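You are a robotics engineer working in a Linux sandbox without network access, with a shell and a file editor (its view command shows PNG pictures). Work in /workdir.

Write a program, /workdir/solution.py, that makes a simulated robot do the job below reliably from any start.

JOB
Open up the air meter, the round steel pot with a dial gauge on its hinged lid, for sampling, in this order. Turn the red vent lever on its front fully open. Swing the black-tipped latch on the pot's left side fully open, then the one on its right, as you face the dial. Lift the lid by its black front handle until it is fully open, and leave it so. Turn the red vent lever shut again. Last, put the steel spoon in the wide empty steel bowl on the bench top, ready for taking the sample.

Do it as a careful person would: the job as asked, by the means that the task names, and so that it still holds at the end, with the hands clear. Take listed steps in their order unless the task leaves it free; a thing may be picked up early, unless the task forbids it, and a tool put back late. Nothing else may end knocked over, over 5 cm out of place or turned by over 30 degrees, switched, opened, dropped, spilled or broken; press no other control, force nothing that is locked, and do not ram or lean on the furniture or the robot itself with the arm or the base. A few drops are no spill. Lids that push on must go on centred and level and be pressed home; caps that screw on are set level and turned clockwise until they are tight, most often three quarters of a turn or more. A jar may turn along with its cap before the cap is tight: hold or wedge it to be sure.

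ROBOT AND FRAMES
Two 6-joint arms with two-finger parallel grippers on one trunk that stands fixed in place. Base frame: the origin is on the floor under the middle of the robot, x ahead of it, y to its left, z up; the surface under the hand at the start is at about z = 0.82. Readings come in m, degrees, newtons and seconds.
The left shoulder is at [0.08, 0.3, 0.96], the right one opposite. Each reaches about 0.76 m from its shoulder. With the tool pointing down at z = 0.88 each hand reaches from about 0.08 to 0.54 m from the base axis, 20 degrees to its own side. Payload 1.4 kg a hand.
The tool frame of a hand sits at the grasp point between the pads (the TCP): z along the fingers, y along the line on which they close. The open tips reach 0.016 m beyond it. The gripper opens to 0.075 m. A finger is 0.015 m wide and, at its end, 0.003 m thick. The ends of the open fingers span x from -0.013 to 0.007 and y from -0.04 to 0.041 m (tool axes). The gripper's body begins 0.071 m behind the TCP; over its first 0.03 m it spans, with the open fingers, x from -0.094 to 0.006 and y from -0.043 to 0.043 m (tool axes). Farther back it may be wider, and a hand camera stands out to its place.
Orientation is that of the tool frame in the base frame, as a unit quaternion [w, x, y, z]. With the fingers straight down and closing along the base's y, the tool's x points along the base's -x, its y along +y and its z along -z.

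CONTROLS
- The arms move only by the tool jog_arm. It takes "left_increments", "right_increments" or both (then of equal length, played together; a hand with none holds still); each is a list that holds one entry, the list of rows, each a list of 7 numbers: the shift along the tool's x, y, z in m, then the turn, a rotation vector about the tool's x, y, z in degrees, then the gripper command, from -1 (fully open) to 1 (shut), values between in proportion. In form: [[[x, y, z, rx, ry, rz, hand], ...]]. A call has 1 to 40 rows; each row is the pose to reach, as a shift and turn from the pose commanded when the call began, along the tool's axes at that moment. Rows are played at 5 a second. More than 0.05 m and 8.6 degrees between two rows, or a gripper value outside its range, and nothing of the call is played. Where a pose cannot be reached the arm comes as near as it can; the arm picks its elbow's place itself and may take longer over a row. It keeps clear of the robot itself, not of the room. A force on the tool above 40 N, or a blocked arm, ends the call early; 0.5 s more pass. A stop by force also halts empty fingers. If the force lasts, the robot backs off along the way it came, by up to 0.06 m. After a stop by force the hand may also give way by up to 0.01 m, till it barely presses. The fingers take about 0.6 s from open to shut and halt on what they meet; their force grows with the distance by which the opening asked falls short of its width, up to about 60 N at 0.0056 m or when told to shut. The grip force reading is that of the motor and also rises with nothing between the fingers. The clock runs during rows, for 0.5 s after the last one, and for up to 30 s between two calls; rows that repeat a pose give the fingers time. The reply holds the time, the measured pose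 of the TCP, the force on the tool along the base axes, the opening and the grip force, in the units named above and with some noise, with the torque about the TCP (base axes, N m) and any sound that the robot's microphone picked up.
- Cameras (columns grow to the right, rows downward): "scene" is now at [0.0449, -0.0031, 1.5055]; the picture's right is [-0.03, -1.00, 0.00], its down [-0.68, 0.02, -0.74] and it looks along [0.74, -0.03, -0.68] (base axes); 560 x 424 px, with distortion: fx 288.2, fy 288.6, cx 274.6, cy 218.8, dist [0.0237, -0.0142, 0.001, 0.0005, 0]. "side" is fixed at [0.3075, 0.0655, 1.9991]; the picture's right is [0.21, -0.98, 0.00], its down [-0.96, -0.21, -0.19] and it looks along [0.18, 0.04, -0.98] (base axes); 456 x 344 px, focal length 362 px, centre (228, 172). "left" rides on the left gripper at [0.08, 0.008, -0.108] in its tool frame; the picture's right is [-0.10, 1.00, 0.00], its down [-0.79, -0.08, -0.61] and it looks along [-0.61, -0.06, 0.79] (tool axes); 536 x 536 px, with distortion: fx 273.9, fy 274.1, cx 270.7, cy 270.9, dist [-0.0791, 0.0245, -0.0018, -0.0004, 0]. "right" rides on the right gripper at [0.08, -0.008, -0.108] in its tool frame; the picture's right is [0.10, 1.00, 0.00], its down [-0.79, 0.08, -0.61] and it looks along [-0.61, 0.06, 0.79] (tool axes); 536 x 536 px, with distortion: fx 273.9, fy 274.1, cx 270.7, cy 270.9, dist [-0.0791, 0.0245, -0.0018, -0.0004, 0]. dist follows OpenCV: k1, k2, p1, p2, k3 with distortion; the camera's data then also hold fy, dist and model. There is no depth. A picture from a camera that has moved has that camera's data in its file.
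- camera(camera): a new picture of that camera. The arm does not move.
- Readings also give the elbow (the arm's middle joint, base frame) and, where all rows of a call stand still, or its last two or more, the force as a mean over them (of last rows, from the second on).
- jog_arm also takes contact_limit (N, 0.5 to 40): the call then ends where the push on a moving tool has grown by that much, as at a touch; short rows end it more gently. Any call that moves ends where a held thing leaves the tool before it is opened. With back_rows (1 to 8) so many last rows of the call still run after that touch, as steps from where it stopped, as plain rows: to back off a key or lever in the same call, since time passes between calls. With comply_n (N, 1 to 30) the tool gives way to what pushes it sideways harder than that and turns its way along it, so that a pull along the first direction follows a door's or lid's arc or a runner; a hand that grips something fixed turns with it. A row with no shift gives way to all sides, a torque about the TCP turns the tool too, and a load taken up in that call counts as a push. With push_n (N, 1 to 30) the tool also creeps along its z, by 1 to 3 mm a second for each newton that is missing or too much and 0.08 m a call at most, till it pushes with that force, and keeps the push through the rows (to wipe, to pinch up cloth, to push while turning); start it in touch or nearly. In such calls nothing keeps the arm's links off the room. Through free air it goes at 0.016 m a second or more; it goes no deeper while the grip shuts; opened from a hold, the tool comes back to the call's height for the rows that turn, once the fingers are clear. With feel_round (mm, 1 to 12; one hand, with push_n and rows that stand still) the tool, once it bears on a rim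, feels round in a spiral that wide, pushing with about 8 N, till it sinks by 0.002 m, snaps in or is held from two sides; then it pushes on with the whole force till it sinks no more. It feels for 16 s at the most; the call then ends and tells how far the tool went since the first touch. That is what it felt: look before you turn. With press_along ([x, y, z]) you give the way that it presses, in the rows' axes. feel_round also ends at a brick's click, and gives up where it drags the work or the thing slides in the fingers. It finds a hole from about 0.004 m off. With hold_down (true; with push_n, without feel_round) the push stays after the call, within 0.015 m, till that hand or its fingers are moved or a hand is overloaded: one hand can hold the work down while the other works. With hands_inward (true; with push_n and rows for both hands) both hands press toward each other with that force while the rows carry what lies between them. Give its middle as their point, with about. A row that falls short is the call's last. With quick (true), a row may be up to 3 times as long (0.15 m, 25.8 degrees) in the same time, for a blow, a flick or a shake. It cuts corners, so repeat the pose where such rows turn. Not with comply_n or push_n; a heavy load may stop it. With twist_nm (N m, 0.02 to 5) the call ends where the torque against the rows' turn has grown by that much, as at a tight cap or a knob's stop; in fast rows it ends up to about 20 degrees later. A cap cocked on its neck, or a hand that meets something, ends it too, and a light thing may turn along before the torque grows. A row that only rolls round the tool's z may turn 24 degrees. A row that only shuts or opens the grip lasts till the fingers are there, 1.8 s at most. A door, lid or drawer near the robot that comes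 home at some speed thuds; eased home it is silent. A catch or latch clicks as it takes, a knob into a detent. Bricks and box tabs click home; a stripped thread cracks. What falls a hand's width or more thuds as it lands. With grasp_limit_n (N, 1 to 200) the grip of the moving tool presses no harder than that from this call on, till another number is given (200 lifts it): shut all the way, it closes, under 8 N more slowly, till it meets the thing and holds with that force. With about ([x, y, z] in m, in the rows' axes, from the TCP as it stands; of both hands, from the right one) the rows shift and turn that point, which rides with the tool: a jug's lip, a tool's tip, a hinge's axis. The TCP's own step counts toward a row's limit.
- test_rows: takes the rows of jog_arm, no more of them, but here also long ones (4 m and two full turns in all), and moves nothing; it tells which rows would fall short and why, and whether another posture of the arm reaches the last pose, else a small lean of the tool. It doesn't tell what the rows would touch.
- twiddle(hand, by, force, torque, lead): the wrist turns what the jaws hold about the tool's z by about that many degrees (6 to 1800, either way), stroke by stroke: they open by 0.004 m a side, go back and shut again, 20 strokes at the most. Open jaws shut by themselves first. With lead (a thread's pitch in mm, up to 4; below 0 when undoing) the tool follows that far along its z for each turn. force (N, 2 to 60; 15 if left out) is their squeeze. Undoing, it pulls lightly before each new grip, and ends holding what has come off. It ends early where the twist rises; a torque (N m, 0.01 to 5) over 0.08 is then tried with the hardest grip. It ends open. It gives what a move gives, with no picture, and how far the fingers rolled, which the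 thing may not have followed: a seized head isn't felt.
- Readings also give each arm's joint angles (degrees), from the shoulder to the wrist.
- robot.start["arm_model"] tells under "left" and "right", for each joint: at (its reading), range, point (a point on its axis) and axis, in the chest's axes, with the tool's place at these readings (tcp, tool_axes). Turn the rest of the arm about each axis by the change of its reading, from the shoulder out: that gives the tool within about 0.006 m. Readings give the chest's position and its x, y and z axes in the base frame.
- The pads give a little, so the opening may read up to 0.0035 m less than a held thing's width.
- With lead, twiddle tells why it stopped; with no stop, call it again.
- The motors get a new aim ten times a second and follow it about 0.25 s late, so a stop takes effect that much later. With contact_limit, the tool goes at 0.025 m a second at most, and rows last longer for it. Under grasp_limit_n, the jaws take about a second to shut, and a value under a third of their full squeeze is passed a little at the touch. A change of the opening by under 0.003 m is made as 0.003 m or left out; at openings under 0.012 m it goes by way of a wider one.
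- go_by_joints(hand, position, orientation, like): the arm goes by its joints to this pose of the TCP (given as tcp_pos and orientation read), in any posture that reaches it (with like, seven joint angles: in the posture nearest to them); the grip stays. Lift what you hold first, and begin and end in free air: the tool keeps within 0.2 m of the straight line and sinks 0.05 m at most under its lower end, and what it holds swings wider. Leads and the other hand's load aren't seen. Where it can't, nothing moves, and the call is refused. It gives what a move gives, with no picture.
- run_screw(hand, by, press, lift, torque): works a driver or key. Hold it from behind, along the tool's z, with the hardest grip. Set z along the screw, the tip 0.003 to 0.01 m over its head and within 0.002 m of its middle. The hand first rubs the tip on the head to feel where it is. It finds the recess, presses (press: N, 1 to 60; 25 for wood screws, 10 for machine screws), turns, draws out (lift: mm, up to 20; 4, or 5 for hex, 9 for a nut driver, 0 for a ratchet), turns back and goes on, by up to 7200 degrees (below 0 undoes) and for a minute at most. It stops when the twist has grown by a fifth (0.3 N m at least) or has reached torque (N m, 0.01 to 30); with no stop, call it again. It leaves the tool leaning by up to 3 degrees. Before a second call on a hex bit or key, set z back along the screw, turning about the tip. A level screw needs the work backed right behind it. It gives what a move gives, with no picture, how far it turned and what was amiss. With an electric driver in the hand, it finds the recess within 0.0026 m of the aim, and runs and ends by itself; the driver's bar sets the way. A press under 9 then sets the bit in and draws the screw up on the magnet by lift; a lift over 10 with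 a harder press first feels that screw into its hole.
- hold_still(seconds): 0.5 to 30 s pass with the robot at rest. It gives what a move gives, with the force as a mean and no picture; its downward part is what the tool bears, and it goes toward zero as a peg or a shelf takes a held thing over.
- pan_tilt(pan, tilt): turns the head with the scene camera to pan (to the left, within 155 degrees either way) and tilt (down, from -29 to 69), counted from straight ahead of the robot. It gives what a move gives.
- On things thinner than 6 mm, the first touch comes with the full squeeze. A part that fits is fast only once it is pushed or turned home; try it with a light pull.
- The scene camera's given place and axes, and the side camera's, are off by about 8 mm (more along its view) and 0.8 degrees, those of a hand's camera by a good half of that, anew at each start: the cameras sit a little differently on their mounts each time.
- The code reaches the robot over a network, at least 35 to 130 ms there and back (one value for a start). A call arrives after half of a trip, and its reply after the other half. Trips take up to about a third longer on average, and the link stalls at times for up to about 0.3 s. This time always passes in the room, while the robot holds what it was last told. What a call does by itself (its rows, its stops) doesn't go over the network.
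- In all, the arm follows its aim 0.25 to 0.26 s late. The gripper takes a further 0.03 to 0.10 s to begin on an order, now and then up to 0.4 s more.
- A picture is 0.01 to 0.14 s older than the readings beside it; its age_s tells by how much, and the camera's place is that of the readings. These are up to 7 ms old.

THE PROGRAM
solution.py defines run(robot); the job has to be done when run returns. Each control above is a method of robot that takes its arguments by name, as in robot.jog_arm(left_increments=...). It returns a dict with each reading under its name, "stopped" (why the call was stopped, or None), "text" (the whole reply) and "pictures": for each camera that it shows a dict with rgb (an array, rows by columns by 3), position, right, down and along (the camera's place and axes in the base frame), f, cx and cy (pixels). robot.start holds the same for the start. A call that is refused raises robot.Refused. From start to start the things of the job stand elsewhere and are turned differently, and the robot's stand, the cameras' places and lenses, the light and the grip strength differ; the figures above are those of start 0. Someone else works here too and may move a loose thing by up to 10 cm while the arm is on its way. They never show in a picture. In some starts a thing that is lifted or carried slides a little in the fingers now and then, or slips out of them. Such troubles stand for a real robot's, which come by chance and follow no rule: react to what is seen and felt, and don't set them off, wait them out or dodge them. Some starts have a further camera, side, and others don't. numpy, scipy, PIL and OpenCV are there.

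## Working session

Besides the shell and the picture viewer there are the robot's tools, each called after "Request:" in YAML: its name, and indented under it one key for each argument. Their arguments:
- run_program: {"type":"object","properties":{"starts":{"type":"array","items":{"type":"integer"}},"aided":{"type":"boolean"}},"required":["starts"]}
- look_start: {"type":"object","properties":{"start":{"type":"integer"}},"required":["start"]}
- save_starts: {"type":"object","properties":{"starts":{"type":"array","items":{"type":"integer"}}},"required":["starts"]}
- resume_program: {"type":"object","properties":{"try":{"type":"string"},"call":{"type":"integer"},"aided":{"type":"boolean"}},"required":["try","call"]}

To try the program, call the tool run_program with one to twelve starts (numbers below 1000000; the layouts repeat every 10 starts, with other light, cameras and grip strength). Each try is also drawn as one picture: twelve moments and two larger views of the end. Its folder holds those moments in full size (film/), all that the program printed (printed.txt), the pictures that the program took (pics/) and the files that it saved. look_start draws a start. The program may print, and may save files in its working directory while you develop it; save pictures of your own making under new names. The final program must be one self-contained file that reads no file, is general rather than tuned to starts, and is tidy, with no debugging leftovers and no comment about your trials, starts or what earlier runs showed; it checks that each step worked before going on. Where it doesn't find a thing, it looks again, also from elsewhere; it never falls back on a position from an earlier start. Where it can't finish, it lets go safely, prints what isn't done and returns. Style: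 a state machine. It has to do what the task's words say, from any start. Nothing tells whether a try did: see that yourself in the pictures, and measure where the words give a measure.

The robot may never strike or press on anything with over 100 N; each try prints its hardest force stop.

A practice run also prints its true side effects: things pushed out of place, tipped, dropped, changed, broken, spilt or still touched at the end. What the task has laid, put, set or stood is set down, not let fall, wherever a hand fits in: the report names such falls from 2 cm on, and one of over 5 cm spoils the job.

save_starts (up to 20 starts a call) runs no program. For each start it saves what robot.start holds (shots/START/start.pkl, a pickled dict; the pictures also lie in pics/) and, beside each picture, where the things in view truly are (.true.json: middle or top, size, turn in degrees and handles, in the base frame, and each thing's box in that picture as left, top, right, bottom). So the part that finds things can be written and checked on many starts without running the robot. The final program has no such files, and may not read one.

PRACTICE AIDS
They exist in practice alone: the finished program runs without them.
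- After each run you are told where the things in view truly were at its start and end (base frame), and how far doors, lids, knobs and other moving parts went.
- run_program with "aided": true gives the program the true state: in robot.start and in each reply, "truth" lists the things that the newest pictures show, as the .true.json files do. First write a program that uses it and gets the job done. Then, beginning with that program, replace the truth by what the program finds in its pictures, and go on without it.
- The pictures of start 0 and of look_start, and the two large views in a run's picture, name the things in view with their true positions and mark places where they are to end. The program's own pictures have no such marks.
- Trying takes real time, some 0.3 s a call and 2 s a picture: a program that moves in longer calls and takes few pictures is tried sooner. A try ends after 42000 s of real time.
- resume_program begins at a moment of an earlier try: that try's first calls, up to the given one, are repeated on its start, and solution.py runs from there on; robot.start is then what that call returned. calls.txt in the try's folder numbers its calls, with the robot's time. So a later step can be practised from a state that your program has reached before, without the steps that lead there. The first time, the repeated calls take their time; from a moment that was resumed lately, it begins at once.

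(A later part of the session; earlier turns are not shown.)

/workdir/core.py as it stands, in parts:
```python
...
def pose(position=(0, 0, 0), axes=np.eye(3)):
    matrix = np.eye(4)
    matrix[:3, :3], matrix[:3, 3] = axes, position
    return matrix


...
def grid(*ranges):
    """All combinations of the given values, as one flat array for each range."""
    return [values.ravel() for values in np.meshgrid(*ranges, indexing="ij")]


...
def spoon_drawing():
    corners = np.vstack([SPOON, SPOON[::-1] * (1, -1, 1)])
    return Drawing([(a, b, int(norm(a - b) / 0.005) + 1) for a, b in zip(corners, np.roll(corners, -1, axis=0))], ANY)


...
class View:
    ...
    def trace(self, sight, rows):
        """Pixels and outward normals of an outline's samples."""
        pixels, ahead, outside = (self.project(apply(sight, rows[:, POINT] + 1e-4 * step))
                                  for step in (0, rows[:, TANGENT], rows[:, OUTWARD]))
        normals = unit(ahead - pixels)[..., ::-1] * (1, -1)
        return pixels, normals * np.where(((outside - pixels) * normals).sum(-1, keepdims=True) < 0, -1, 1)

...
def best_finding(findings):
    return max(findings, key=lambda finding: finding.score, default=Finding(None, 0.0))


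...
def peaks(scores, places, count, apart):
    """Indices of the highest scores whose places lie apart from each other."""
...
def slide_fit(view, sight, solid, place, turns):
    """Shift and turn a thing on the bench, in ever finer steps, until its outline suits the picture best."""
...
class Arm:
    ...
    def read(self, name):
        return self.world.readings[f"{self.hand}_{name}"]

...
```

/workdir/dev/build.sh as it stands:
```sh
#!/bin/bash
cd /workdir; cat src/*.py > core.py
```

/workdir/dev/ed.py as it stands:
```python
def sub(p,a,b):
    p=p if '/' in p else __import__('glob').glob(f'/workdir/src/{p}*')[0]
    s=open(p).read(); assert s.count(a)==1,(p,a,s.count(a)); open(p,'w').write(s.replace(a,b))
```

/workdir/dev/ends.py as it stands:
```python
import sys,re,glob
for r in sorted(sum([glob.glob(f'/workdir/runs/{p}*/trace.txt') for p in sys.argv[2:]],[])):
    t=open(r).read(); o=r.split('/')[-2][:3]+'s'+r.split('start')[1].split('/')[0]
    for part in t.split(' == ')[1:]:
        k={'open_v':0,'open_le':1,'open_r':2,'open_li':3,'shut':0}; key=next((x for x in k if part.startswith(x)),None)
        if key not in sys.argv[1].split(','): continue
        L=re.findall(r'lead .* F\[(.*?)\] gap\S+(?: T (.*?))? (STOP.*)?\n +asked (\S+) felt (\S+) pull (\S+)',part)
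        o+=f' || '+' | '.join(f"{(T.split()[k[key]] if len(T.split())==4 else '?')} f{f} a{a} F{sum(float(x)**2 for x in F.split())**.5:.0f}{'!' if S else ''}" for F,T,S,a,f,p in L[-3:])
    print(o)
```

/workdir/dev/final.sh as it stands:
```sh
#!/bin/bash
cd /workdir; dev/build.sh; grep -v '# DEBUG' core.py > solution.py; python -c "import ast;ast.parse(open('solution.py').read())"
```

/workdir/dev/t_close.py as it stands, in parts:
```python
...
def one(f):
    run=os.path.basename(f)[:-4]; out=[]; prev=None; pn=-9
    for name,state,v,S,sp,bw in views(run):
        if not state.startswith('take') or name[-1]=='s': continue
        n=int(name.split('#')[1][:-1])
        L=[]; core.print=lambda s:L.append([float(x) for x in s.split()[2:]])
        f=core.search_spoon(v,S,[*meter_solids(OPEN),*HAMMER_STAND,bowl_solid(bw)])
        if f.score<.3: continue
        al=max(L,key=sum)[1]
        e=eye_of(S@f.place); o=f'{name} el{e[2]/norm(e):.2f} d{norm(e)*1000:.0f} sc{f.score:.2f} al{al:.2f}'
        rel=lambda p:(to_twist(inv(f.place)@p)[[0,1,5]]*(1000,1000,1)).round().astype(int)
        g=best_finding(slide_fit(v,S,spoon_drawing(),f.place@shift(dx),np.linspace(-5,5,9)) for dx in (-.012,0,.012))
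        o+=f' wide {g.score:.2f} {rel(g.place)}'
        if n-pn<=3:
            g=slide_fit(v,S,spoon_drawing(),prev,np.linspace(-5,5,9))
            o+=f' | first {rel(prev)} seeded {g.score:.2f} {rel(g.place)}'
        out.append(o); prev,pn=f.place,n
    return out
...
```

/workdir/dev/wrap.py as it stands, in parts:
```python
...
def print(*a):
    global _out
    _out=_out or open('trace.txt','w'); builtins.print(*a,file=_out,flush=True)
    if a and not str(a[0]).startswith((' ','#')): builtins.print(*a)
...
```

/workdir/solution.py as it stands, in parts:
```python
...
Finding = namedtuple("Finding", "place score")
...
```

View /workdir/tmp/m.png

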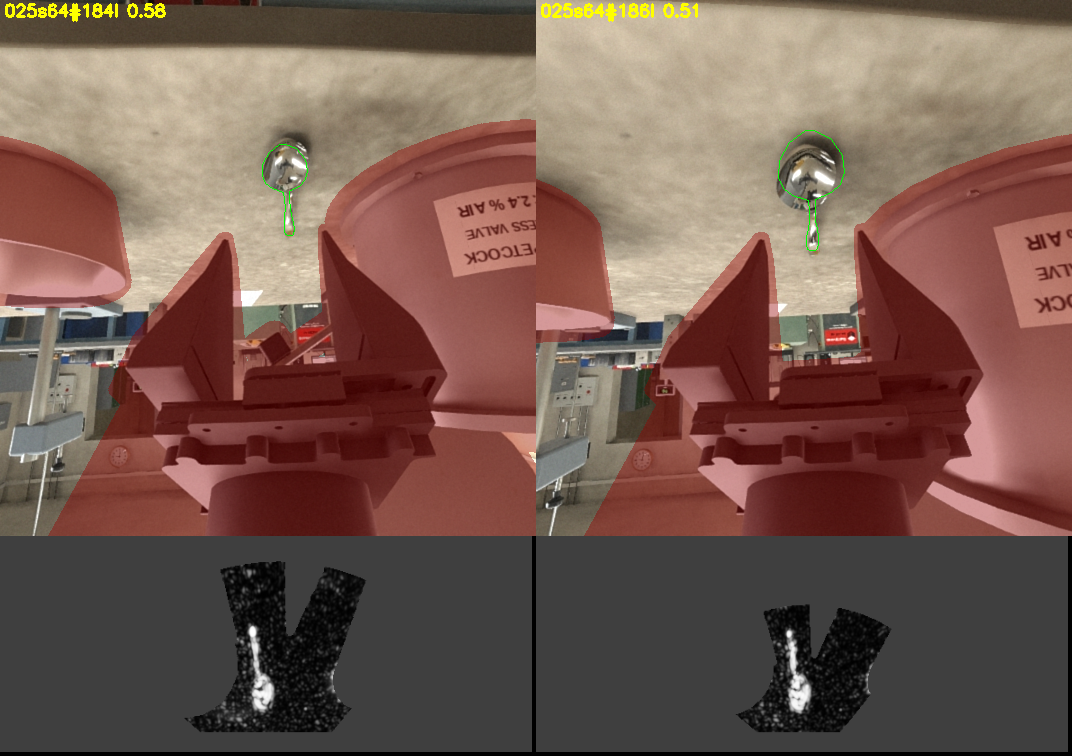

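```bash
cd /workdir && PYTHONPATH=dev python - <<'E'
from ed import sub
sub('f_','''def slide_fit(view, sight, solid, place, turns):
    """Shift and turn a thing on the bench, in ever finer steps, until its outline suits the picture best."""
''','''def slide_fit(view, sight, solid, place, counts):
    """Shift and turn a thing on the bench, in ever finer steps, until its outline suits the picture best.

    counts: how many steps are tried to either side, along the thing, across it and in turning.
    """
    steps = np.array(grid(*(range(-count, count + 1) for count in counts))).T * (0.0016, 0.0016, 1.25)
''')
sub('f_','''        steps = scale * np.linspace(-0.008, 0.008, 11)
        x, y, yaw = grid(steps, steps, scale * np.asarray(turns))
''','''        x, y, yaw = scale * steps.T
''')
sub('f_','''    return best_finding(slide_fit(view, sight, bowl, pose(centres[k]), [0]) for k in peaks(votes, centres, 6, 0.012))
''','''    return best_finding(slide_fit(view, sight, bowl, pose(centres[k]), (5, 5, 0))
                        for k in peaks(votes, centres, 6, 0.012))
''')
sub('f_','spoon_drawing(), place, np.linspace(-5, 5, 9))','spoon_drawing(), place, (11, 5, 4))')
E
sed -i 's/np.linspace(-5,5,9)/(5,5,4)/g' dev/t_close.py; dev/build.sh; cd dev; python t_spoonbench.py '*' 6 | cut -c1-110; cat ends.py
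```

```text
Still running in the background as job /tmp/bash_jobs.1000/ca4469b96e9a (pid 7396).
```

```bash
cd /workdir && python - <<'E'
import pickle,re,glob,numpy as np
for run in sorted(glob.glob('runs/025_start*'))+['runs/020_start48','runs/020_start42','runs/020_start45']:
    t=open(run+'/trace.txt').read(); seg=t[t.index('== open_lid'):t.index('== shut_vent')]
    ns=[int(n) for n in re.findall(r'#(\d+) lead',seg)][-4:]; felt=re.findall(r'felt (\S+)',seg)[-4:]
    st,log=pickle.load(open(run+'/log.pkl','rb')); o=run[-7:]
    for n,f in zip(ns,felt):
        name,kw,d=log[n-1]; h='left' if 'left_increments' in kw else 'right'
        o+=f" | {h[0]} {f} el{d[h+'_joint angles'][3]:.1f} F{np.linalg.norm(d[h+'_wrist_force']):.0f}{' STOP' if d['stopped'] else ''}"
    print(o)
E
```

```text
start60 | l 74.0 el65.3 F8 | l 79.3 el54.8 F9 | l 79.9 el51.4 F16 | l 79.9 el51.5 F17
start61 | l 69.4 el71.8 F8 | l 74.7 el62.4 F2 | l 80.1 el50.5 F9 | l 80.2 el48.3 F18
start62 | l 70.8 el72.4 F5 | l 76.6 el61.4 F10 | l 81.2 el50.6 F9 | l 82.2 el46.3 F16
start63 | l 70.7 el67.5 F12 | l 75.9 el55.1 F12 | l 80.8 el38.1 F11 | l 81.5 el33.3 F22
start64 | l 70.9 el70.6 F9 | l 75.8 el59.2 F12 | l 80.3 el44.9 F12 | l 80.4 el44.3 F24
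start65 | l 69.4 el72.5 F8 | l 75.1 el60.8 F10 | l 80.7 el45.8 F15 | l 81.4 el42.0 F27
start66 | l 69.4 el68.4 F8 | l 75.2 el57.6 F14 | l 79.9 el43.6 F19 | l 79.9 el42.4 F13
start67 | l 68.5 el75.8 F6 | l 73.8 el66.6 F9 | l 79.0 el56.1 F9 | l 80.2 el51.5 F23
start68 | l 71.5 el70.4 F9 | l 76.8 el58.3 F5 | l 80.8 el46.5 F7 | l 81.0 el45.2 F6 STOP
start69 | l 64.1 el78.8 F8 | l 70.0 el69.2 F11 | l 76.0 el58.0 F10 | l 80.2 el44.4 F19
start48 | l 74.2 el64.5 F9 | l 80.0 el49.2 F2 | l 81.1 el45.3 F9 | l 81.1 el44.5 F4 STOP
start42 | l 69.1 el75.0 F9 | l 74.7 el64.9 F7 | l 80.6 el51.9 F10 | l 81.6 el48.3 F24
start45 | l 66.6 el77.3 F9 | l 72.2 el66.7 F10 | l 78.1 el53.1 F4 | l 81.3 el42.9 F16
```

```bash
head -16 /tmp/bash_jobs.1000/ca4469b96e9a/stdout; cat /tmp/bash_jobs.1000/ca4469b96e9a/stderr | tail -3; cd /workdir; dev/final.sh; awk 'length>120{print FNR": "length}' solution.py; grep -c DEBUG solution.py; md5sum solution.py
```

```text
213 true; median 0.5782133712140951
025s64#172l take T 0.37 [0.39, 0.36] sh0.50 el0.55 [ -28. -193.]
014s28#170r take T 0.40 [0.35, 0.44] sh0.59 el0.76 [ -28. -243.]
018s39#185r chec T 0.42 [0.41, 0.42] sh0.90 el0.78 [-143. -250.]
018s31#160r insp T 0.42 [0.41, 0.42] sh0.81 el0.69 [ -45. -236.]
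018s39#189r insp T 0.42 [0.39, 0.45] sh0.85 el0.79 [-144. -256.]
018s33#197l find T 0.42 [0.26, 0.58] sh0.66 el0.87 [-107. -184.]
155 false winners
025s64#176s reco near 0.62 [0.71, 0.54] sh1.00 el0.68 [ -26. -199.]
018s33#157s find near 0.60 [0.72, 0.48] sh1.00 el0.70 [ -61. -179.]
020s53#206l find near 0.60 [0.58, 0.61] sh1.00 el0.72 [  -7. -182.]
020s53#175l find near 0.58 [0.58, 0.59] sh1.00 el0.71 [  -5. -181.]
020s53#242l find near 0.58 [0.59, 0.58] sh1.00 el0.72 [  -6. -182.]
025s64#184l take near 0.58 [0.66, 0.5] sh1.00 el0.52 [ -24. -193.]
import sys,re,glob
for r in sorted(sum([glob.glob(f'/workdir/runs/{p}*/trace.txt') for p in sys.argv[2:]],[])):
0
c2ff50ac6d5374bb759a2301b58db0c2  solution.py
```

```bash
cd /workdir && python - <<'E'
import pickle,numpy as np
R=pickle.load(open('tmp/sb.pkl','rb'))
for r in sorted([r for r in R if r[2]=='F'],key=lambda r:-r[3])[:6]: print(r[0],r[1][:5],'%.2f'%r[3],r[4],(r[6][:2,3]*1000).round())
E
```

```text
025s62#188r check 0.50 [0.34, 0.65] [ 190. -237.]
020s46#203s check 0.48 [0.47, 0.48] [ 133. -393.]
020s46#203s check 0.45 [0.41, 0.49] [ 131. -393.]
020s46#203s check 0.43 [0.38, 0.48] [ 132. -393.]
025s62#188r check 0.43 [0.33, 0.52] [ 200. -221.]
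020s49#192s check 0.43 [0.3, 0.55] [166. 383.]
```

```bash
cd /workdir && python - <<'E'
import pickle,numpy as np
R=pickle.load(open('tmp/sb.pkl','rb'))
for r in sorted([r for r in R if r[2]=='F' and 's46' not in r[0] and 's62' not in r[0]],key=lambda r:-r[3])[:8]: print(r[0],r[1][:5],'%.2f'%r[3],r[4],(r[6][:2,3]*1000).round())
E
```

```text
020s49#192s check 0.43 [0.3, 0.55] [166. 383.]
018s33#197l find_ 0.42 [0.28, 0.56] [-178. -779.]
025s64#203l take_ 0.39 [0.38, 0.41] [-179. -546.]
025s64#221l take_ 0.39 [0.4, 0.39] [-177. -610.]
020s49#189r check 0.39 [0.35, 0.44] [213. -38.]
025s64#251l take_ 0.39 [0.38, 0.39] [-176. -551.]
018s31#195r check 0.39 [0.31, 0.47] [213. -48.]
014s28#179r inspe 0.37 [0.42, 0.32] [-101. -342.]
```

```bash
cd /workdir && PYTHONPATH=dev python - <<'E'
from ed import sub
sub('f_','spoon_drawing(), place, (11, 5, 4))','spoon_drawing(), place, (5, 5, 4))')
sub('f_','''        findings.append(Finding(place, (likeness[:, k].max() + alignment) / 2))
    return best_finding(findings)
''','''        findings.append(Finding(place, (likeness[:, k].max() + alignment) / 2))
    place, score = best_finding(findings)
    if place is not None:  # a slanting view leaves the place least certain along the spoon
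        place = slide_fit(view, sight, spoon_drawing(), place, (11, 5, 4)).place
    return Finding(place, score)
''')
E
dev/build.sh; cd dev; python t_close.py '02[05]_start[56][34]' | grep '|' | cut -c1-120; cd ..; dev/final.sh; md5sum solution.py
```

```text
020s53#160l el0.44 d190 sc0.42 al0.32 wide 0.32 [-1  0  1] | first [-13   5   3] seeded 0.34 [-9  5  4]
025s63#164l el0.46 d203 sc0.50 al0.45 wide 0.46 [0 0 0] | first [-2  0  0] seeded 0.46 [0 0 0]
025s63#179l el0.83 d190 sc0.58 al0.51 wide 0.51 [0 0 0] | first [ 1 -1 -1] seeded 0.51 [1 0 0]
025s64#172l el0.55 d225 sc0.34 al0.28 wide 0.37 [0 0 0] | first [62 54 -4] seeded 0.05 [68 50  0]
025s64#186l el0.46 d241 sc0.51 al0.38 wide 0.42 [-1  0  0] | first [-2 -1  0] seeded 0.43 [1 0 0]
025s64#203l el0.66 d238 sc0.62 al0.55 wide 0.55 [0 0 0] | first [ 1  3 -1] seeded 0.55 [0 0 0]
025s64#205l el0.61 d184 sc0.55 al0.44 wide 0.44 [0 0 0] | first [3 1 2] seeded 0.44 [0 0 0]
025s64#221l el0.80 d230 sc0.49 al0.45 wide 0.45 [0 0 0] | first [2 0 1] seeded 0.45 [-1  0  0]
025s64#223l el0.77 d172 sc0.43 al0.44 wide 0.43 [-1  0  0] | first [-1  3  0] seeded 0.43 [0 0 0]
025s64#253l el0.72 d184 sc0.52 al0.45 wide 0.45 [0 0 0] | first [-2  0  1] seeded 0.45 [1 0 0]
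170085ab8a54464a53305e1e1901b427  solution.py
```

Request:
run_program:
  starts: [170,271,372,473,574,675,776,877,978,1079]

```text
start 170: the program ran to its end; ended at 299 s after 187 calls; force stops 0; side effects: none; picture: runs/026_start170/film.png
truly, at the start (base frame, m): air content meter petcock middle [0.437, 0.15, 0.983], turned to 0.0 degrees (shut 0.0, open 90.0); air content meter left clamp middle [0.58, 0.284, 1.016], turned to 0.0 degrees (shut 0.0, open 60.0); air content meter right clamp middle [0.58, 0.016, 1.016], turned to 0.0 degrees (shut 0.0, open 60.0); air content meter lid middle [0.577, 0.148, 1.082], turned to -0.0 degrees (shut 0.0, open 80.0); sampling spoon middle [0.528, -0.1, 0.829], turned -44.0 degrees; weighing bowl middle [0.546, -0.292, 0.86], turned 170.0 degrees; island south second drawer middle [0.537, -0.4, 0.673], slid to 0.0 (shut 0.0, open 0.26); air content meter main valve button middle [0.54, 0.215, 1.095], slid to -0.0 (shut 0.0, open 0.004); rag middle [0.614, 0.41, 0.826], its own corners [[0.607, 0.46, 0.821], [0.527, 0.397, 0.821], [0.576, 0.335, 0.821], [0.706, 0.376, 0.821]], 68% lying open; island south first drawer middle [0.537, 0.15, 0.673], slid to 0.0 (shut 0.0, open 0.26); air content meter gauge needle middle [0.522, 0.155, 1.16], turned to -0.0 degrees (shut 0.0, open 270.0)
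truly, at the end (base frame, m): air content meter petcock middle [0.437, 0.15, 0.983], turned to -0.0 degrees (shut 0.0, open 90.0); air content meter left clamp middle [0.58, 0.333, 0.969], turned to 60.0 degrees (shut 0.0, open 60.0); air content meter right clamp middle [0.58, -0.033, 0.969], turned to 60.0 degrees (shut 0.0, open 60.0); air content meter lid middle [0.716, 0.148, 1.194], turned to 80.0 degrees (shut 0.0, open 80.0); sampling spoon middle [0.558, -0.262, 0.875], turned -108.0 degrees; weighing bowl middle [0.546, -0.292, 0.86], turned 170.0 degrees; rag middle [0.614, 0.41, 0.826], its own corners [[0.607, 0.46, 0.821], [0.527, 0.397, 0.821], [0.576, 0.335, 0.821], [0.706, 0.376, 0.821]], 68% lying open; drop-hammer tester hammer middle [0.581, -0.5, 1.305], slid to 0.299 (shut -0.045, open 0.3); island south second drawer middle [0.537, -0.4, 0.673], slid to 0.0 (shut 0.0, open 0.26)
truly, parts that move: air content meter petcock turns from 0 (shut) to 90 (open) degrees: 0 at the start, 0 to 90 on the way, -0 at the end; air content meter left clamp turns from 0 (shut) to 60 (open) degrees: 0 at the start, 0 to 60 on the way, 60 at the end; air content meter right clamp turns from 0 (shut) to 60 (open) degrees: 0 at the start, 0 to 60 on the way, 60 at the end; air content meter lid turns from 0 (shut) to 80 (open) degrees: -0 at the start, -0 to 80 on the way, 80 at the end; island south second drawer slides from 0 (shut) to 260 (open) mm: 0 at the start, 0 to 0 on the way, 0 at the end; air content meter main valve button slides from 0 (shut) to 4 (open) mm: -0 at the start, -0 to -0 on the way, -0 at the end; island south first drawer slides from 0 (shut) to 260 (open) mm: 0 at the start, 0 to 0 on the way, 0 at the end; air content meter gauge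 needle turns from 0 (shut) to 270 (open) degrees: -0 at the start, -0 to -0 on the way, 0 at the end
The air meter is open, its vent is shut and the spoon is in the bowl.

start 271: the program ran to its end; ended at 305 s after 186 calls; force stops 0; side effects: none; picture: runs/026_start271/film.png
truly, at the start (base frame, m): air content meter petcock middle [0.437, 0.15, 0.983], turned to 0.0 degrees (shut 0.0, open 90.0); air content meter left clamp middle [0.58, 0.284, 1.016], turned to 0.0 degrees (shut 0.0, open 60.0); air content meter right clamp middle [0.58, 0.016, 1.016], turned to 0.0 degrees (shut 0.0, open 60.0); air content meter lid middle [0.577, 0.148, 1.082], turned to -0.0 degrees (shut 0.0, open 80.0); sampling spoon middle [0.539, -0.089, 0.829], turned 109.0 degrees; weighing bowl middle [0.487, -0.295, 0.86], turned -90.0 degrees; air content meter main valve button middle [0.54, 0.215, 1.095], slid to -0.0 (shut 0.0, open 0.004); island south second drawer middle [0.537, -0.4, 0.673], slid to 0.0 (shut 0.0, open 0.26); rag middle [0.614, 0.41, 0.826], its own corners [[0.607, 0.46, 0.821], [0.527, 0.397, 0.821], [0.576, 0.335, 0.821], [0.706, 0.376, 0.821]], 68% lying open; porous stone middle [0.497, 0.13, 0.655], turned -131.0 degrees; porous stone middle [0.544, 0.207, 0.655], turned -23.0 degrees; island south first drawer middle [0.537, 0.15, 0.673], slid to 0.0 (shut 0.0, open 0.26); air content meter gauge needle middle [0.522, 0.155, 1.16], turned to -0.0 degrees (shut 0.0, open 270.0)
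truly, at the end (base frame, m): air content meter petcock middle [0.437, 0.15, 0.983], turned to -0.0 degrees (shut 0.0, open 90.0); air content meter left clamp middle [0.58, 0.333, 0.969], turned to 60.0 degrees (shut 0.0, open 60.0); air content meter right clamp middle [0.58, -0.033, 0.969], turned to 60.0 degrees (shut 0.0, open 60.0); air content meter lid middle [0.716, 0.148, 1.194], turned to 80.0 degrees (shut 0.0, open 80.0); sampling spoon middle [0.505, -0.304, 0.872], turned 180.0 degrees; weighing bowl middle [0.487, -0.295, 0.86], turned -90.0 degrees; drop-hammer tester hammer middle [0.581, -0.5, 1.305], slid to 0.299 (shut -0.045, open 0.3); rag middle [0.614, 0.41, 0.826], its own corners [[0.607, 0.46, 0.821], [0.527, 0.397, 0.821], [0.576, 0.335, 0.821], [0.706, 0.376, 0.821]], 68% lying open; island south second drawer middle [0.537, -0.4, 0.673], slid to 0.0 (shut 0.0, open 0.26)
truly, parts that move: air content meter petcock turns from 0 (shut) to 90 (open) degrees: 0 at the start, 0 to 90 on the way, -0 at the end; air content meter left clamp turns from 0 (shut) to 60 (open) degrees: 0 at the start, 0 to 60 on the way, 60 at the end; air content meter right clamp turns from 0 (shut) to 60 (open) degrees: 0 at the start, 0 to 60 on the way, 60 at the end; air content meter lid turns from 0 (shut) to 80 (open) degrees: -0 at the start, -0 to 80 on the way, 80 at the end; air content meter main valve button slides from 0 (shut) to 4 (open) mm: -0 at the start, -0 to -0 on the way, -0 at the end; island south second drawer slides from 0 (shut) to 260 (open) mm: 0 at the start, 0 to 0 on the way, 0 at the end; island south first drawer slides from 0 (shut) to 260 (open) mm: 0 at the start, 0 to 0 on the way, 0 at the end; air content meter gauge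 needle turns from 0 (shut) to 270 (open) degrees: -0 at the start, -0 to -0 on the way, 0 at the end
The air meter is open, its vent is shut and the spoon is in the bowl.

start 372: the program ran to its end; ended at 304 s after 193 calls; force stops 0; side effects: none; picture: runs/026_start372/film.png
truly, at the start (base frame, m): air content meter petcock middle [0.437, 0.05, 0.983], turned to 0.0 degrees (shut 0.0, open 90.0); air content meter left clamp middle [0.58, 0.184, 1.016], turned to 0.0 degrees (shut 0.0, open 60.0); air content meter right clamp middle [0.58, -0.084, 1.016], turned to 0.0 degrees (shut 0.0, open 60.0); air content meter lid middle [0.577, 0.048, 1.082], turned to -0.0 degrees (shut 0.0, open 80.0); sampling spoon middle [0.522, -0.15, 0.829], turned 10.0 degrees; weighing bowl middle [0.578, -0.337, 0.86], turned 61.0 degrees; rag middle [0.614, 0.31, 0.826], its own corners [[0.607, 0.36, 0.821], [0.527, 0.297, 0.821], [0.576, 0.235, 0.821], [0.706, 0.276, 0.821]], 68% lying open; air content meter main valve button middle [0.54, 0.115, 1.095], slid to -0.0 (shut 0.0, open 0.004); island south second drawer middle [0.537, -0.5, 0.673], slid to 0.0 (shut 0.0, open 0.26); island south first drawer middle [0.537, 0.05, 0.673], slid to 0.0 (shut 0.0, open 0.26)
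truly, at the end (base frame, m): air content meter petcock middle [0.437, 0.05, 0.983], turned to -0.0 degrees (shut 0.0, open 90.0); air content meter left clamp middle [0.58, 0.233, 0.969], turned to 60.0 degrees (shut 0.0, open 60.0); air content meter right clamp middle [0.58, -0.133, 0.969], turned to 60.0 degrees (shut 0.0, open 60.0); air content meter lid middle [0.716, 0.048, 1.194], turned to 80.0 degrees (shut 0.0, open 80.0); sampling spoon middle [0.574, -0.37, 0.876], turned 74.0 degrees; weighing bowl middle [0.578, -0.337, 0.86], turned 61.0 degrees; rag middle [0.614, 0.31, 0.826], its own corners [[0.607, 0.36, 0.821], [0.527, 0.297, 0.821], [0.576, 0.235, 0.821], [0.706, 0.276, 0.821]], 68% lying open; island south second drawer middle [0.537, -0.5, 0.673], slid to 0.0 (shut 0.0, open 0.26)
truly, parts that move: air content meter petcock turns from 0 (shut) to 90 (open) degrees: 0 at the start, 0 to 90 on the way, -0 at the end; air content meter left clamp turns from 0 (shut) to 60 (open) degrees: 0 at the start, 0 to 60 on the way, 60 at the end; air content meter right clamp turns from 0 (shut) to 60 (open) degrees: 0 at the start, 0 to 60 on the way, 60 at the end; air content meter lid turns from 0 (shut) to 80 (open) degrees: -0 at the start, -0 to 80 on the way, 80 at the end; air content meter main valve button slides from 0 (shut) to 4 (open) mm: -0 at the start, -0 to -0 on the way, -0 at the end; island south second drawer slides from 0 (shut) to 260 (open) mm: 0 at the start, 0 to 0 on the way, 0 at the end; island south first drawer slides from 0 (shut) to 260 (open) mm: 0 at the start, 0 to 0 on the way, 0 at the end; air content meter pump lever turns from -28 (shut) to 0 (open) degrees: -28 at the start, -28 to -28 on the way, -28 at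 the end
The air meter is open, its vent is shut and the spoon is in the bowl.

start 473: the program ran to its end; ended at 362 s after 198 calls; force stops 0; side effects: none; picture: runs/026_start473/film.png
truly, at the start (base frame, m): air content meter petcock middle [0.415, 0.557, 0.983], turned to 0.0 degrees (shut 0.0, open 90.0); air content meter left clamp middle [0.422, 0.752, 1.016], turned to 0.0 degrees (shut 0.0, open 60.0); air content meter right clamp middle [0.611, 0.563, 1.016], turned to 0.0 degrees (shut 0.0, open 60.0); air content meter lid middle [0.515, 0.654, 1.082], turned to -0.0 degrees (shut 0.0, open 80.0); sampling spoon middle [0.614, 0.497, 0.829], turned -139.0 degrees; weighing bowl middle [0.765, 0.277, 0.86], turned -45.0 degrees; rag middle [0.356, 0.865, 0.826], its own corners [[0.316, 0.896, 0.821], [0.304, 0.795, 0.821], [0.383, 0.785, 0.821], [0.445, 0.907, 0.821]], 68% lying open; air content meter main valve button middle [0.442, 0.675, 1.095], slid to -0.0 (shut 0.0, open 0.004); island south first drawer middle [0.486, 0.627, 0.673], slid to 0.0 (shut 0.0, open 0.26)
truly, at the end (base frame, m): air content meter petcock middle [0.415, 0.557, 0.983], turned to -0.0 degrees (shut 0.0, open 90.0); air content meter left clamp middle [0.387, 0.787, 0.969], turned to 60.0 degrees (shut 0.0, open 60.0); air content meter right clamp middle [0.646, 0.528, 0.969], turned to 60.0 degrees (shut 0.0, open 60.0); air content meter lid middle [0.613, 0.752, 1.194], turned to 80.0 degrees (shut 0.0, open 80.0); sampling spoon middle [0.788, 0.282, 0.873], turned 164.0 degrees; weighing bowl middle [0.765, 0.277, 0.86], turned -45.0 degrees
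truly, parts that move: air content meter petcock turns from 0 (shut) to 90 (open) degrees: 0 at the start, 0 to 90 on the way, -0 at the end; air content meter left clamp turns from 0 (shut) to 60 (open) degrees: 0 at the start, 0 to 60 on the way, 60 at the end; air content meter right clamp turns from 0 (shut) to 60 (open) degrees: 0 at the start, 0 to 60 on the way, 60 at the end; air content meter lid turns from 0 (shut) to 80 (open) degrees: -0 at the start, -0 to 80 on the way, 80 at the end; air content meter main valve button slides from 0 (shut) to 4 (open) mm: -0 at the start, -0 to -0 on the way, -0 at the end; island south first drawer slides from 0 (shut) to 260 (open) mm: 0 at the start, 0 to 0 on the way, 0 at the end; air content meter pump lever turns from -28 (shut) to 0 (open) degrees: -28 at the start, -28 to -28 on the way, -28 at the end; air content meter gauge needle turns from 0 (shut) to 270 (open) degrees: -0 at the start, -0 to -0 on the way, 0 at the end
The air meter is open, its vent is shut and the spoon is in the bowl.

start 574: the program ran to its end; ended at 427 s after 212 calls; force stops 0; side effects: none; picture: runs/026_start574/film.png
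truly, at the start (base frame, m): air content meter petcock middle [0.415, 0.557, 0.983], turned to 0.0 degrees (shut 0.0, open 90.0); air content meter left clamp middle [0.422, 0.752, 1.016], turned to 0.0 degrees (shut 0.0, open 60.0); air content meter right clamp middle [0.611, 0.563, 1.016], turned to 0.0 degrees (shut 0.0, open 60.0); air content meter lid middle [0.515, 0.654, 1.082], turned to -0.0 degrees (shut 0.0, open 80.0); sampling spoon middle [0.643, 0.419, 0.829], turned -128.0 degrees; weighing bowl middle [0.801, 0.31, 0.86], turned -137.0 degrees; rag middle [0.356, 0.865, 0.826], its own corners [[0.316, 0.896, 0.821], [0.304, 0.795, 0.821], [0.383, 0.785, 0.821], [0.445, 0.907, 0.821]], 68% lying open; air content meter main valve button middle [0.442, 0.675, 1.095], slid to -0.0 (shut 0.0, open 0.004); island south first drawer middle [0.486, 0.627, 0.673], slid to 0.0 (shut 0.0, open 0.26)
truly, at the end (base frame, m): air content meter petcock middle [0.415, 0.557, 0.983], turned to -0.0 degrees (shut 0.0, open 90.0); air content meter left clamp middle [0.387, 0.787, 0.969], turned to 60.0 degrees (shut 0.0, open 60.0); air content meter right clamp middle [0.646, 0.528, 0.969], turned to 60.0 degrees (shut 0.0, open 60.0); air content meter lid middle [0.613, 0.752, 1.194], turned to 80.0 degrees (shut 0.0, open 80.0); sampling spoon middle [0.828, 0.317, 0.874], turned -147.0 degrees; weighing bowl middle [0.801, 0.31, 0.86], turned -137.0 degrees
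truly, parts that move: air content meter petcock turns from 0 (shut) to 90 (open) degrees: 0 at the start, 0 to 90 on the way, -0 at the end; air content meter left clamp turns from 0 (shut) to 60 (open) degrees: 0 at the start, 0 to 60 on the way, 60 at the end; air content meter right clamp turns from 0 (shut) to 60 (open) degrees: 0 at the start, 0 to 60 on the way, 60 at the end; air content meter lid turns from 0 (shut) to 80 (open) degrees: -0 at the start, -0 to 80 on the way, 80 at the end; air content meter main valve button slides from 0 (shut) to 4 (open) mm: -0 at the start, -0 to -0 on the way, -0 at the end; island south first drawer slides from 0 (shut) to 260 (open) mm: 0 at the start, 0 to 0 on the way, 0 at the end; air content meter pump lever turns from -28 (shut) to 0 (open) degrees: -28 at the start, -28 to -28 on the way, -28 at the end; air content meter gauge needle turns from 0 (shut) to 270 (open) degrees: -0 at the start, -0 to -0 on the way, -0 at the end
The air meter is open, its vent is shut and the spoon is in the bowl.

start 675: the program ran to its end; ended at 302 s after 188 calls; force stops 0; side effects: none; picture: runs/026_start675/film.png
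truly, at the start (base frame, m): air content meter petcock middle [0.437, 0.05, 0.983], turned to 0.0 degrees (shut 0.0, open 90.0); air content meter left clamp middle [0.58, 0.184, 1.016], turned to 0.0 degrees (shut 0.0, open 60.0); air content meter right clamp middle [0.58, -0.084, 1.016], turned to 0.0 degrees (shut 0.0, open 60.0); air content meter lid middle [0.577, 0.048, 1.082], turned to -0.0 degrees (shut 0.0, open 80.0); sampling spoon middle [0.453, -0.171, 0.829], turned 129.0 degrees; weighing bowl middle [0.502, -0.398, 0.86], turned -84.0 degrees; rag middle [0.614, 0.31, 0.826], its own corners [[0.607, 0.36, 0.821], [0.527, 0.297, 0.821], [0.576, 0.235, 0.821], [0.706, 0.276, 0.821]], 68% lying open; air content meter main valve button middle [0.54, 0.115, 1.095], slid to -0.0 (shut 0.0, open 0.004); island south first drawer middle [0.537, 0.05, 0.673], slid to 0.0 (shut 0.0, open 0.26); porous stone middle [0.497, 0.03, 0.655], turned -131.0 degrees; island south second drawer middle [0.537, -0.5, 0.673], slid to 0.0 (shut 0.0, open 0.26); air content meter gauge needle middle [0.522, 0.055, 1.16], turned to -0.0 degrees (shut 0.0, open 270.0)
truly, at the end (base frame, m): air content meter petcock middle [0.437, 0.05, 0.983], turned to -0.0 degrees (shut 0.0, open 90.0); air content meter left clamp middle [0.58, 0.233, 0.969], turned to 60.0 degrees (shut 0.0, open 60.0); air content meter right clamp middle [0.58, -0.133, 0.969], turned to 60.0 degrees (shut 0.0, open 60.0); air content meter lid middle [0.716, 0.048, 1.194], turned to 80.0 degrees (shut 0.0, open 80.0); sampling spoon middle [0.533, -0.405, 0.874], turned 163.0 degrees; weighing bowl middle [0.502, -0.398, 0.86], turned -84.0 degrees; rag middle [0.614, 0.31, 0.826], its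 own corners [[0.607, 0.36, 0.821], [0.527, 0.297, 0.821], [0.576, 0.235, 0.821], [0.706, 0.276, 0.821]], 68% lying open; island south second drawer middle [0.537, -0.5, 0.673], slid to 0.0 (shut 0.0, open 0.26)
truly, parts that move: air content meter petcock turns from 0 (shut) to 90 (open) degrees: 0 at the start, 0 to 90 on the way, -0 at the end; air content meter left clamp turns from 0 (shut) to 60 (open) degrees: 0 at the start, 0 to 60 on the way, 60 at the end; air content meter right clamp turns from 0 (shut) to 60 (open) degrees: 0 at the start, 0 to 60 on the way, 60 at the end; air content meter lid turns from 0 (shut) to 80 (open) degrees: -0 at the start, -0 to 80 on the way, 80 at the end; air content meter main valve button slides from 0 (shut) to 4 (open) mm: -0 at the start, -0 to -0 on the way, -0 at the end; island south first drawer slides from 0 (shut) to 260 (open) mm: 0 at the start, 0 to 0 on the way, 0 at the end; island south second drawer slides from 0 (shut) to 260 (open) mm: 0 at the start, 0 to 0 on the way, 0 at the end; air content meter gauge needle turns from 0 (shut) to 270 (open) degrees: -0 at the start, -0 to -0 on the way, -0 at the end
The air meter is open, its vent is shut and the spoon is in the bowl.

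start 776: the program ran to its end; ended at 395 s after 237 calls; force stops 0; side effects: none; picture: runs/026_start776/film.png
truly, at the start (base frame, m): air content meter petcock middle [0.437, 0.2, 0.983], turned to 0.0 degrees (shut 0.0, open 90.0); air content meter left clamp middle [0.58, 0.334, 1.016], turned to 0.0 degrees (shut 0.0, open 60.0); air content meter right clamp middle [0.58, 0.066, 1.016], turned to 0.0 degrees (shut 0.0, open 60.0); air content meter lid middle [0.577, 0.198, 1.082], turned to -0.0 degrees (shut 0.0, open 80.0); sampling spoon middle [0.459, 0.004, 0.829], turned -104.0 degrees; weighing bowl middle [0.51, -0.223, 0.86], turned 101.0 degrees; air content meter main valve button middle [0.54, 0.265, 1.095], slid to -0.0 (shut 0.0, open 0.004); island south second drawer middle [0.537, -0.35, 0.673], slid to 0.0 (shut 0.0, open 0.26); porous stone middle [0.497, 0.18, 0.655], turned -131.0 degrees; island south first drawer middle [0.537, 0.2, 0.673], slid to 0.0 (shut 0.0, open 0.26); rag middle [0.614, 0.46, 0.826], its own corners [[0.607, 0.51, 0.821], [0.527, 0.447, 0.821], [0.576, 0.385, 0.821], [0.706, 0.426, 0.821]], 68% lying open; air content meter gauge needle middle [0.522, 0.205, 1.16], turned to -0.0 degrees (shut 0.0, open 270.0); air content meter pump lever middle [0.499, 0.14, 1.249], turned to -28.0 degrees (shut -28.0, open 0.0)
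truly, at the end (base frame, m): air content meter petcock middle [0.437, 0.2, 0.983], turned to -0.0 degrees (shut 0.0, open 90.0); air content meter left clamp middle [0.58, 0.383, 0.969], turned to 60.0 degrees (shut 0.0, open 60.0); air content meter right clamp middle [0.58, 0.017, 0.969], turned to 60.0 degrees (shut 0.0, open 60.0); air content meter lid middle [0.716, 0.198, 1.194], turned to 80.0 degrees (shut 0.0, open 80.0); sampling spoon middle [0.535, -0.211, 0.873], turned -150.0 degrees; weighing bowl middle [0.51, -0.223, 0.86], turned 101.0 degrees; drop-hammer tester hammer middle [0.581, -0.45, 1.305], slid to 0.299 (shut -0.045, open 0.3); rag middle [0.614, 0.46, 0.826], its own corners [[0.607, 0.51, 0.821], [0.527, 0.447, 0.821], [0.576, 0.385, 0.821], [0.706, 0.426, 0.821]], 68% lying open; island south second drawer middle [0.537, -0.35, 0.673], slid to 0.0 (shut 0.0, open 0.26)
truly, parts that move: air content meter petcock turns from 0 (shut) to 90 (open) degrees: 0 at the start, 0 to 90 on the way, -0 at the end; air content meter left clamp turns from 0 (shut) to 60 (open) degrees: 0 at the start, 0 to 60 on the way, 60 at the end; air content meter right clamp turns from 0 (shut) to 60 (open) degrees: 0 at the start, 0 to 60 on the way, 60 at the end; air content meter lid turns from 0 (shut) to 80 (open) degrees: -0 at the start, -0 to 80 on the way, 80 at the end; air content meter main valve button slides from 0 (shut) to 4 (open) mm: -0 at the start, -0 to -0 on the way, -0 at the end; island south second drawer slides from 0 (shut) to 260 (open) mm: 0 at the start, 0 to 0 on the way, 0 at the end; island south first drawer slides from 0 (shut) to 260 (open) mm: 0 at the start, 0 to 0 on the way, 0 at the end; air content meter gauge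 needle turns from 0 (shut) to 270 (open) degrees: -0 at the start, -0 to -0 on the way, -0 at the end
Setback in open_vent: the vent lever stands at 87 degrees, not at 90
Setback in lay_spoon: the right hand was stopped: stopped in row 8 (right hand): the held thing left the tool; the commanded pose is now the measured one
The air meter is open, its vent is shut and the spoon is in the bowl.

start 877: the program ran to its end; ended at 290 s after 187 calls; force stops 0; side effects: none; picture: runs/026_start877/film.png
truly, at the start (base frame, m): air content meter petcock middle [0.437, 0.15, 0.983], turned to 0.0 degrees (shut 0.0, open 90.0); air content meter left clamp middle [0.58, 0.284, 1.016], turned to 0.0 degrees (shut 0.0, open 60.0); air content meter right clamp middle [0.58, 0.016, 1.016], turned to 0.0 degrees (shut 0.0, open 60.0); air content meter lid middle [0.577, 0.148, 1.082], turned to -0.0 degrees (shut 0.0, open 80.0); sampling spoon middle [0.508, -0.091, 0.829], turned -37.0 degrees; weighing bowl middle [0.487, -0.295, 0.86], turned -90.0 degrees; air content meter main valve button middle [0.54, 0.215, 1.095], slid to -0.0 (shut 0.0, open 0.004); island south second drawer middle [0.537, -0.4, 0.673], slid to 0.0 (shut 0.0, open 0.26); rag middle [0.614, 0.41, 0.826], its own corners [[0.607, 0.46, 0.821], [0.527, 0.397, 0.821], [0.576, 0.335, 0.821], [0.706, 0.376, 0.821]], 68% lying open; porous stone middle [0.497, 0.13, 0.655], turned -131.0 degrees; porous stone middle [0.544, 0.207, 0.655], turned -23.0 degrees; island south first drawer middle [0.537, 0.15, 0.673], slid to 0.0 (shut 0.0, open 0.26); air content meter gauge needle middle [0.522, 0.155, 1.16], turned to -0.0 degrees (shut 0.0, open 270.0)
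truly, at the end (base frame, m): air content meter petcock middle [0.437, 0.15, 0.983], turned to -0.0 degrees (shut 0.0, open 90.0); air content meter left clamp middle [0.58, 0.333, 0.969], turned to 60.0 degrees (shut 0.0, open 60.0); air content meter right clamp middle [0.58, -0.033, 0.969], turned to 60.0 degrees (shut 0.0, open 60.0); air content meter lid middle [0.716, 0.148, 1.194], turned to 80.0 degrees (shut 0.0, open 80.0); sampling spoon middle [0.488, -0.263, 0.874], turned -89.0 degrees; weighing bowl middle [0.487, -0.295, 0.86], turned -90.0 degrees; rag middle [0.614, 0.41, 0.826], its own corners [[0.607, 0.46, 0.821], [0.527, 0.397, 0.821], [0.576, 0.335, 0.821], [0.706, 0.376, 0.821]], 68% lying open; drop-hammer tester hammer middle [0.581, -0.5, 1.305], slid to 0.299 (shut -0.045, open 0.3); island south second drawer middle [0.537, -0.4, 0.673], slid to 0.0 (shut 0.0, open 0.26)
truly, parts that move: air content meter petcock turns from 0 (shut) to 90 (open) degrees: 0 at the start, 0 to 90 on the way, -0 at the end; air content meter left clamp turns from 0 (shut) to 60 (open) degrees: 0 at the start, 0 to 60 on the way, 60 at the end; air content meter right clamp turns from 0 (shut) to 60 (open) degrees: 0 at the start, 0 to 60 on the way, 60 at the end; air content meter lid turns from 0 (shut) to 80 (open) degrees: -0 at the start, -0 to 80 on the way, 80 at the end; air content meter main valve button slides from 0 (shut) to 4 (open) mm: -0 at the start, -0 to -0 on the way, -0 at the end; island south second drawer slides from 0 (shut) to 260 (open) mm: 0 at the start, 0 to 0 on the way, 0 at the end; island south first drawer slides from 0 (shut) to 260 (open) mm: 0 at the start, 0 to 0 on the way, 0 at the end; air content meter gauge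 needle turns from 0 (shut) to 270 (open) degrees: -0 at the start, -0 to -0 on the way, 0 at the end
The air meter is open, its vent is shut and the spoon is in the bowl.

start 978: the program ran to its end; ended at 304 s after 188 calls; force stops 0; side effects: none; picture: runs/026_start978/film.png
truly, at the start (base frame, m): air content meter petcock middle [0.437, 0.05, 0.983], turned to 0.0 degrees (shut 0.0, open 90.0); air content meter left clamp middle [0.58, 0.184, 1.016], turned to 0.0 degrees (shut 0.0, open 60.0); air content meter right clamp middle [0.58, -0.084, 1.016], turned to 0.0 degrees (shut 0.0, open 60.0); air content meter lid middle [0.577, 0.048, 1.082], turned to -0.0 degrees (shut 0.0, open 80.0); sampling spoon middle [0.484, -0.192, 0.829], turned -117.0 degrees; weighing bowl middle [0.487, -0.395, 0.86], turned -90.0 degrees; rag middle [0.614, 0.31, 0.826], its own corners [[0.607, 0.36, 0.821], [0.527, 0.297, 0.821], [0.576, 0.235, 0.821], [0.706, 0.276, 0.821]], 68% lying open; air content meter main valve button middle [0.54, 0.115, 1.095], slid to -0.0 (shut 0.0, open 0.004); porous stone middle [0.544, 0.107, 0.655], turned -23.0 degrees; island south first drawer middle [0.537, 0.05, 0.673], slid to 0.0 (shut 0.0, open 0.26); porous stone middle [0.497, 0.03, 0.655], turned -131.0 degrees; island south second drawer middle [0.537, -0.5, 0.673], slid to 0.0 (shut 0.0, open 0.26)
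truly, at the end (base frame, m): air content meter petcock middle [0.437, 0.05, 0.983], turned to -0.0 degrees (shut 0.0, open 90.0); air content meter left clamp middle [0.58, 0.233, 0.969], turned to 60.0 degrees (shut 0.0, open 60.0); air content meter right clamp middle [0.58, -0.133, 0.969], turned to 60.0 degrees (shut 0.0, open 60.0); air content meter lid middle [0.716, 0.048, 1.194], turned to 80.0 degrees (shut 0.0, open 80.0); sampling spoon middle [0.511, -0.388, 0.873], turned -165.0 degrees; weighing bowl middle [0.487, -0.395, 0.86], turned -90.0 degrees; rag middle [0.614, 0.31, 0.826], its own corners [[0.607, 0.36, 0.821], [0.527, 0.297, 0.821], [0.576, 0.235, 0.821], [0.706, 0.276, 0.821]], 68% lying open
truly, parts that move: air content meter petcock turns from 0 (shut) to 90 (open) degrees: 0 at the start, 0 to 90 on the way, -0 at the end; air content meter left clamp turns from 0 (shut) to 60 (open) degrees: 0 at the start, 0 to 60 on the way, 60 at the end; air content meter right clamp turns from 0 (shut) to 60 (open) degrees: 0 at the start, 0 to 60 on the way, 60 at the end; air content meter lid turns from 0 (shut) to 80 (open) degrees: -0 at the start, -0 to 80 on the way, 80 at the end; air content meter main valve button slides from 0 (shut) to 4 (open) mm: -0 at the start, -0 to -0 on the way, -0 at the end; island south first drawer slides from 0 (shut) to 260 (open) mm: 0 at the start, 0 to 0 on the way, 0 at the end; island south second drawer slides from 0 (shut) to 260 (open) mm: 0 at the start, 0 to 0 on the way, 0 at the end; air content meter pump lever turns from -28 (shut) to 0 (open) degrees: -28 at the start, -28 to -28 on the way, -28 at the end
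The air meter is open, its vent is shut and the spoon is in the bowl.

start 1079: the program ran to its end; ended at 371 s after 214 calls; force stops 0; side effects: none; picture: runs/026_start1079/film.png
truly, at the start (base frame, m): air content meter petcock middle [0.437, 0.15, 0.983], turned to 0.0 degrees (shut 0.0, open 90.0); air content meter left clamp middle [0.58, 0.284, 1.016], turned to 0.0 degrees (shut 0.0, open 60.0); air content meter right clamp middle [0.58, 0.016, 1.016], turned to 0.0 degrees (shut 0.0, open 60.0); air content meter lid middle [0.577, 0.148, 1.082], turned to -0.0 degrees (shut 0.0, open 80.0); sampling spoon middle [0.455, -0.093, 0.829], turned 83.0 degrees; weighing bowl middle [0.487, -0.295, 0.86], turned -90.0 degrees; air content meter main valve button middle [0.54, 0.215, 1.095], slid to -0.0 (shut 0.0, open 0.004); island south second drawer middle [0.537, -0.4, 0.673], slid to 0.0 (shut 0.0, open 0.26); rag middle [0.614, 0.41, 0.826], its own corners [[0.607, 0.46, 0.821], [0.527, 0.397, 0.821], [0.576, 0.335, 0.821], [0.706, 0.376, 0.821]], 68% lying open; porous stone middle [0.497, 0.13, 0.655], turned -131.0 degrees; porous stone middle [0.544, 0.207, 0.655], turned -23.0 degrees; island south first drawer middle [0.537, 0.15, 0.673], slid to 0.0 (shut 0.0, open 0.26); air content meter gauge needle middle [0.522, 0.155, 1.16], turned to -0.0 degrees (shut 0.0, open 270.0)
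truly, at the end (base frame, m): air content meter petcock middle [0.437, 0.15, 0.983], turned to -0.0 degrees (shut 0.0, open 90.0); air content meter left clamp middle [0.58, 0.333, 0.969], turned to 60.0 degrees (shut 0.0, open 60.0); air content meter right clamp middle [0.58, -0.033, 0.969], turned to 60.0 degrees (shut 0.0, open 60.0); air content meter lid middle [0.716, 0.148, 1.194], turned to 80.0 degrees (shut 0.0, open 80.0); sampling spoon middle [0.498, -0.32, 0.874], turned 120.0 degrees; weighing bowl middle [0.487, -0.295, 0.86], turned -90.0 degrees; rag middle [0.614, 0.41, 0.826], its own corners [[0.607, 0.46, 0.821], [0.527, 0.397, 0.821], [0.576, 0.335, 0.821], [0.706, 0.376, 0.821]], 68% lying open; drop-hammer tester hammer middle [0.581, -0.5, 1.305], slid to 0.299 (shut -0.045, open 0.3); island south second drawer middle [0.537, -0.4, 0.673], slid to 0.0 (shut 0.0, open 0.26)
truly, parts that move: air content meter petcock turns from 0 (shut) to 90 (open) degrees: 0 at the start, 0 to 90 on the way, -0 at the end; air content meter left clamp turns from 0 (shut) to 60 (open) degrees: 0 at the start, 0 to 60 on the way, 60 at the end; air content meter right clamp turns from 0 (shut) to 60 (open) degrees: 0 at the start, 0 to 60 on the way, 60 at the end; air content meter lid turns from 0 (shut) to 80 (open) degrees: -0 at the start, -0 to 80 on the way, 80 at the end; air content meter main valve button slides from 0 (shut) to 4 (open) mm: -0 at the start, -0 to -0 on the way, -0 at the end; island south second drawer slides from 0 (shut) to 260 (open) mm: 0 at the start, 0 to 0 on the way, 0 at the end; island south first drawer slides from 0 (shut) to 260 (open) mm: 0 at the start, 0 to 0 on the way, 0 at the end; air content meter gauge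 needle turns from 0 (shut) to 270 (open) degrees: -0 at the start, -0 to -0 on the way, -0 at the end
Setback in lay_spoon: the right hand was stopped: stopped in row 9 (right hand): the held thing left the tool; the commanded pose is now the measured one
The air meter is open, its vent is shut and the spoon is in the bowl.
```

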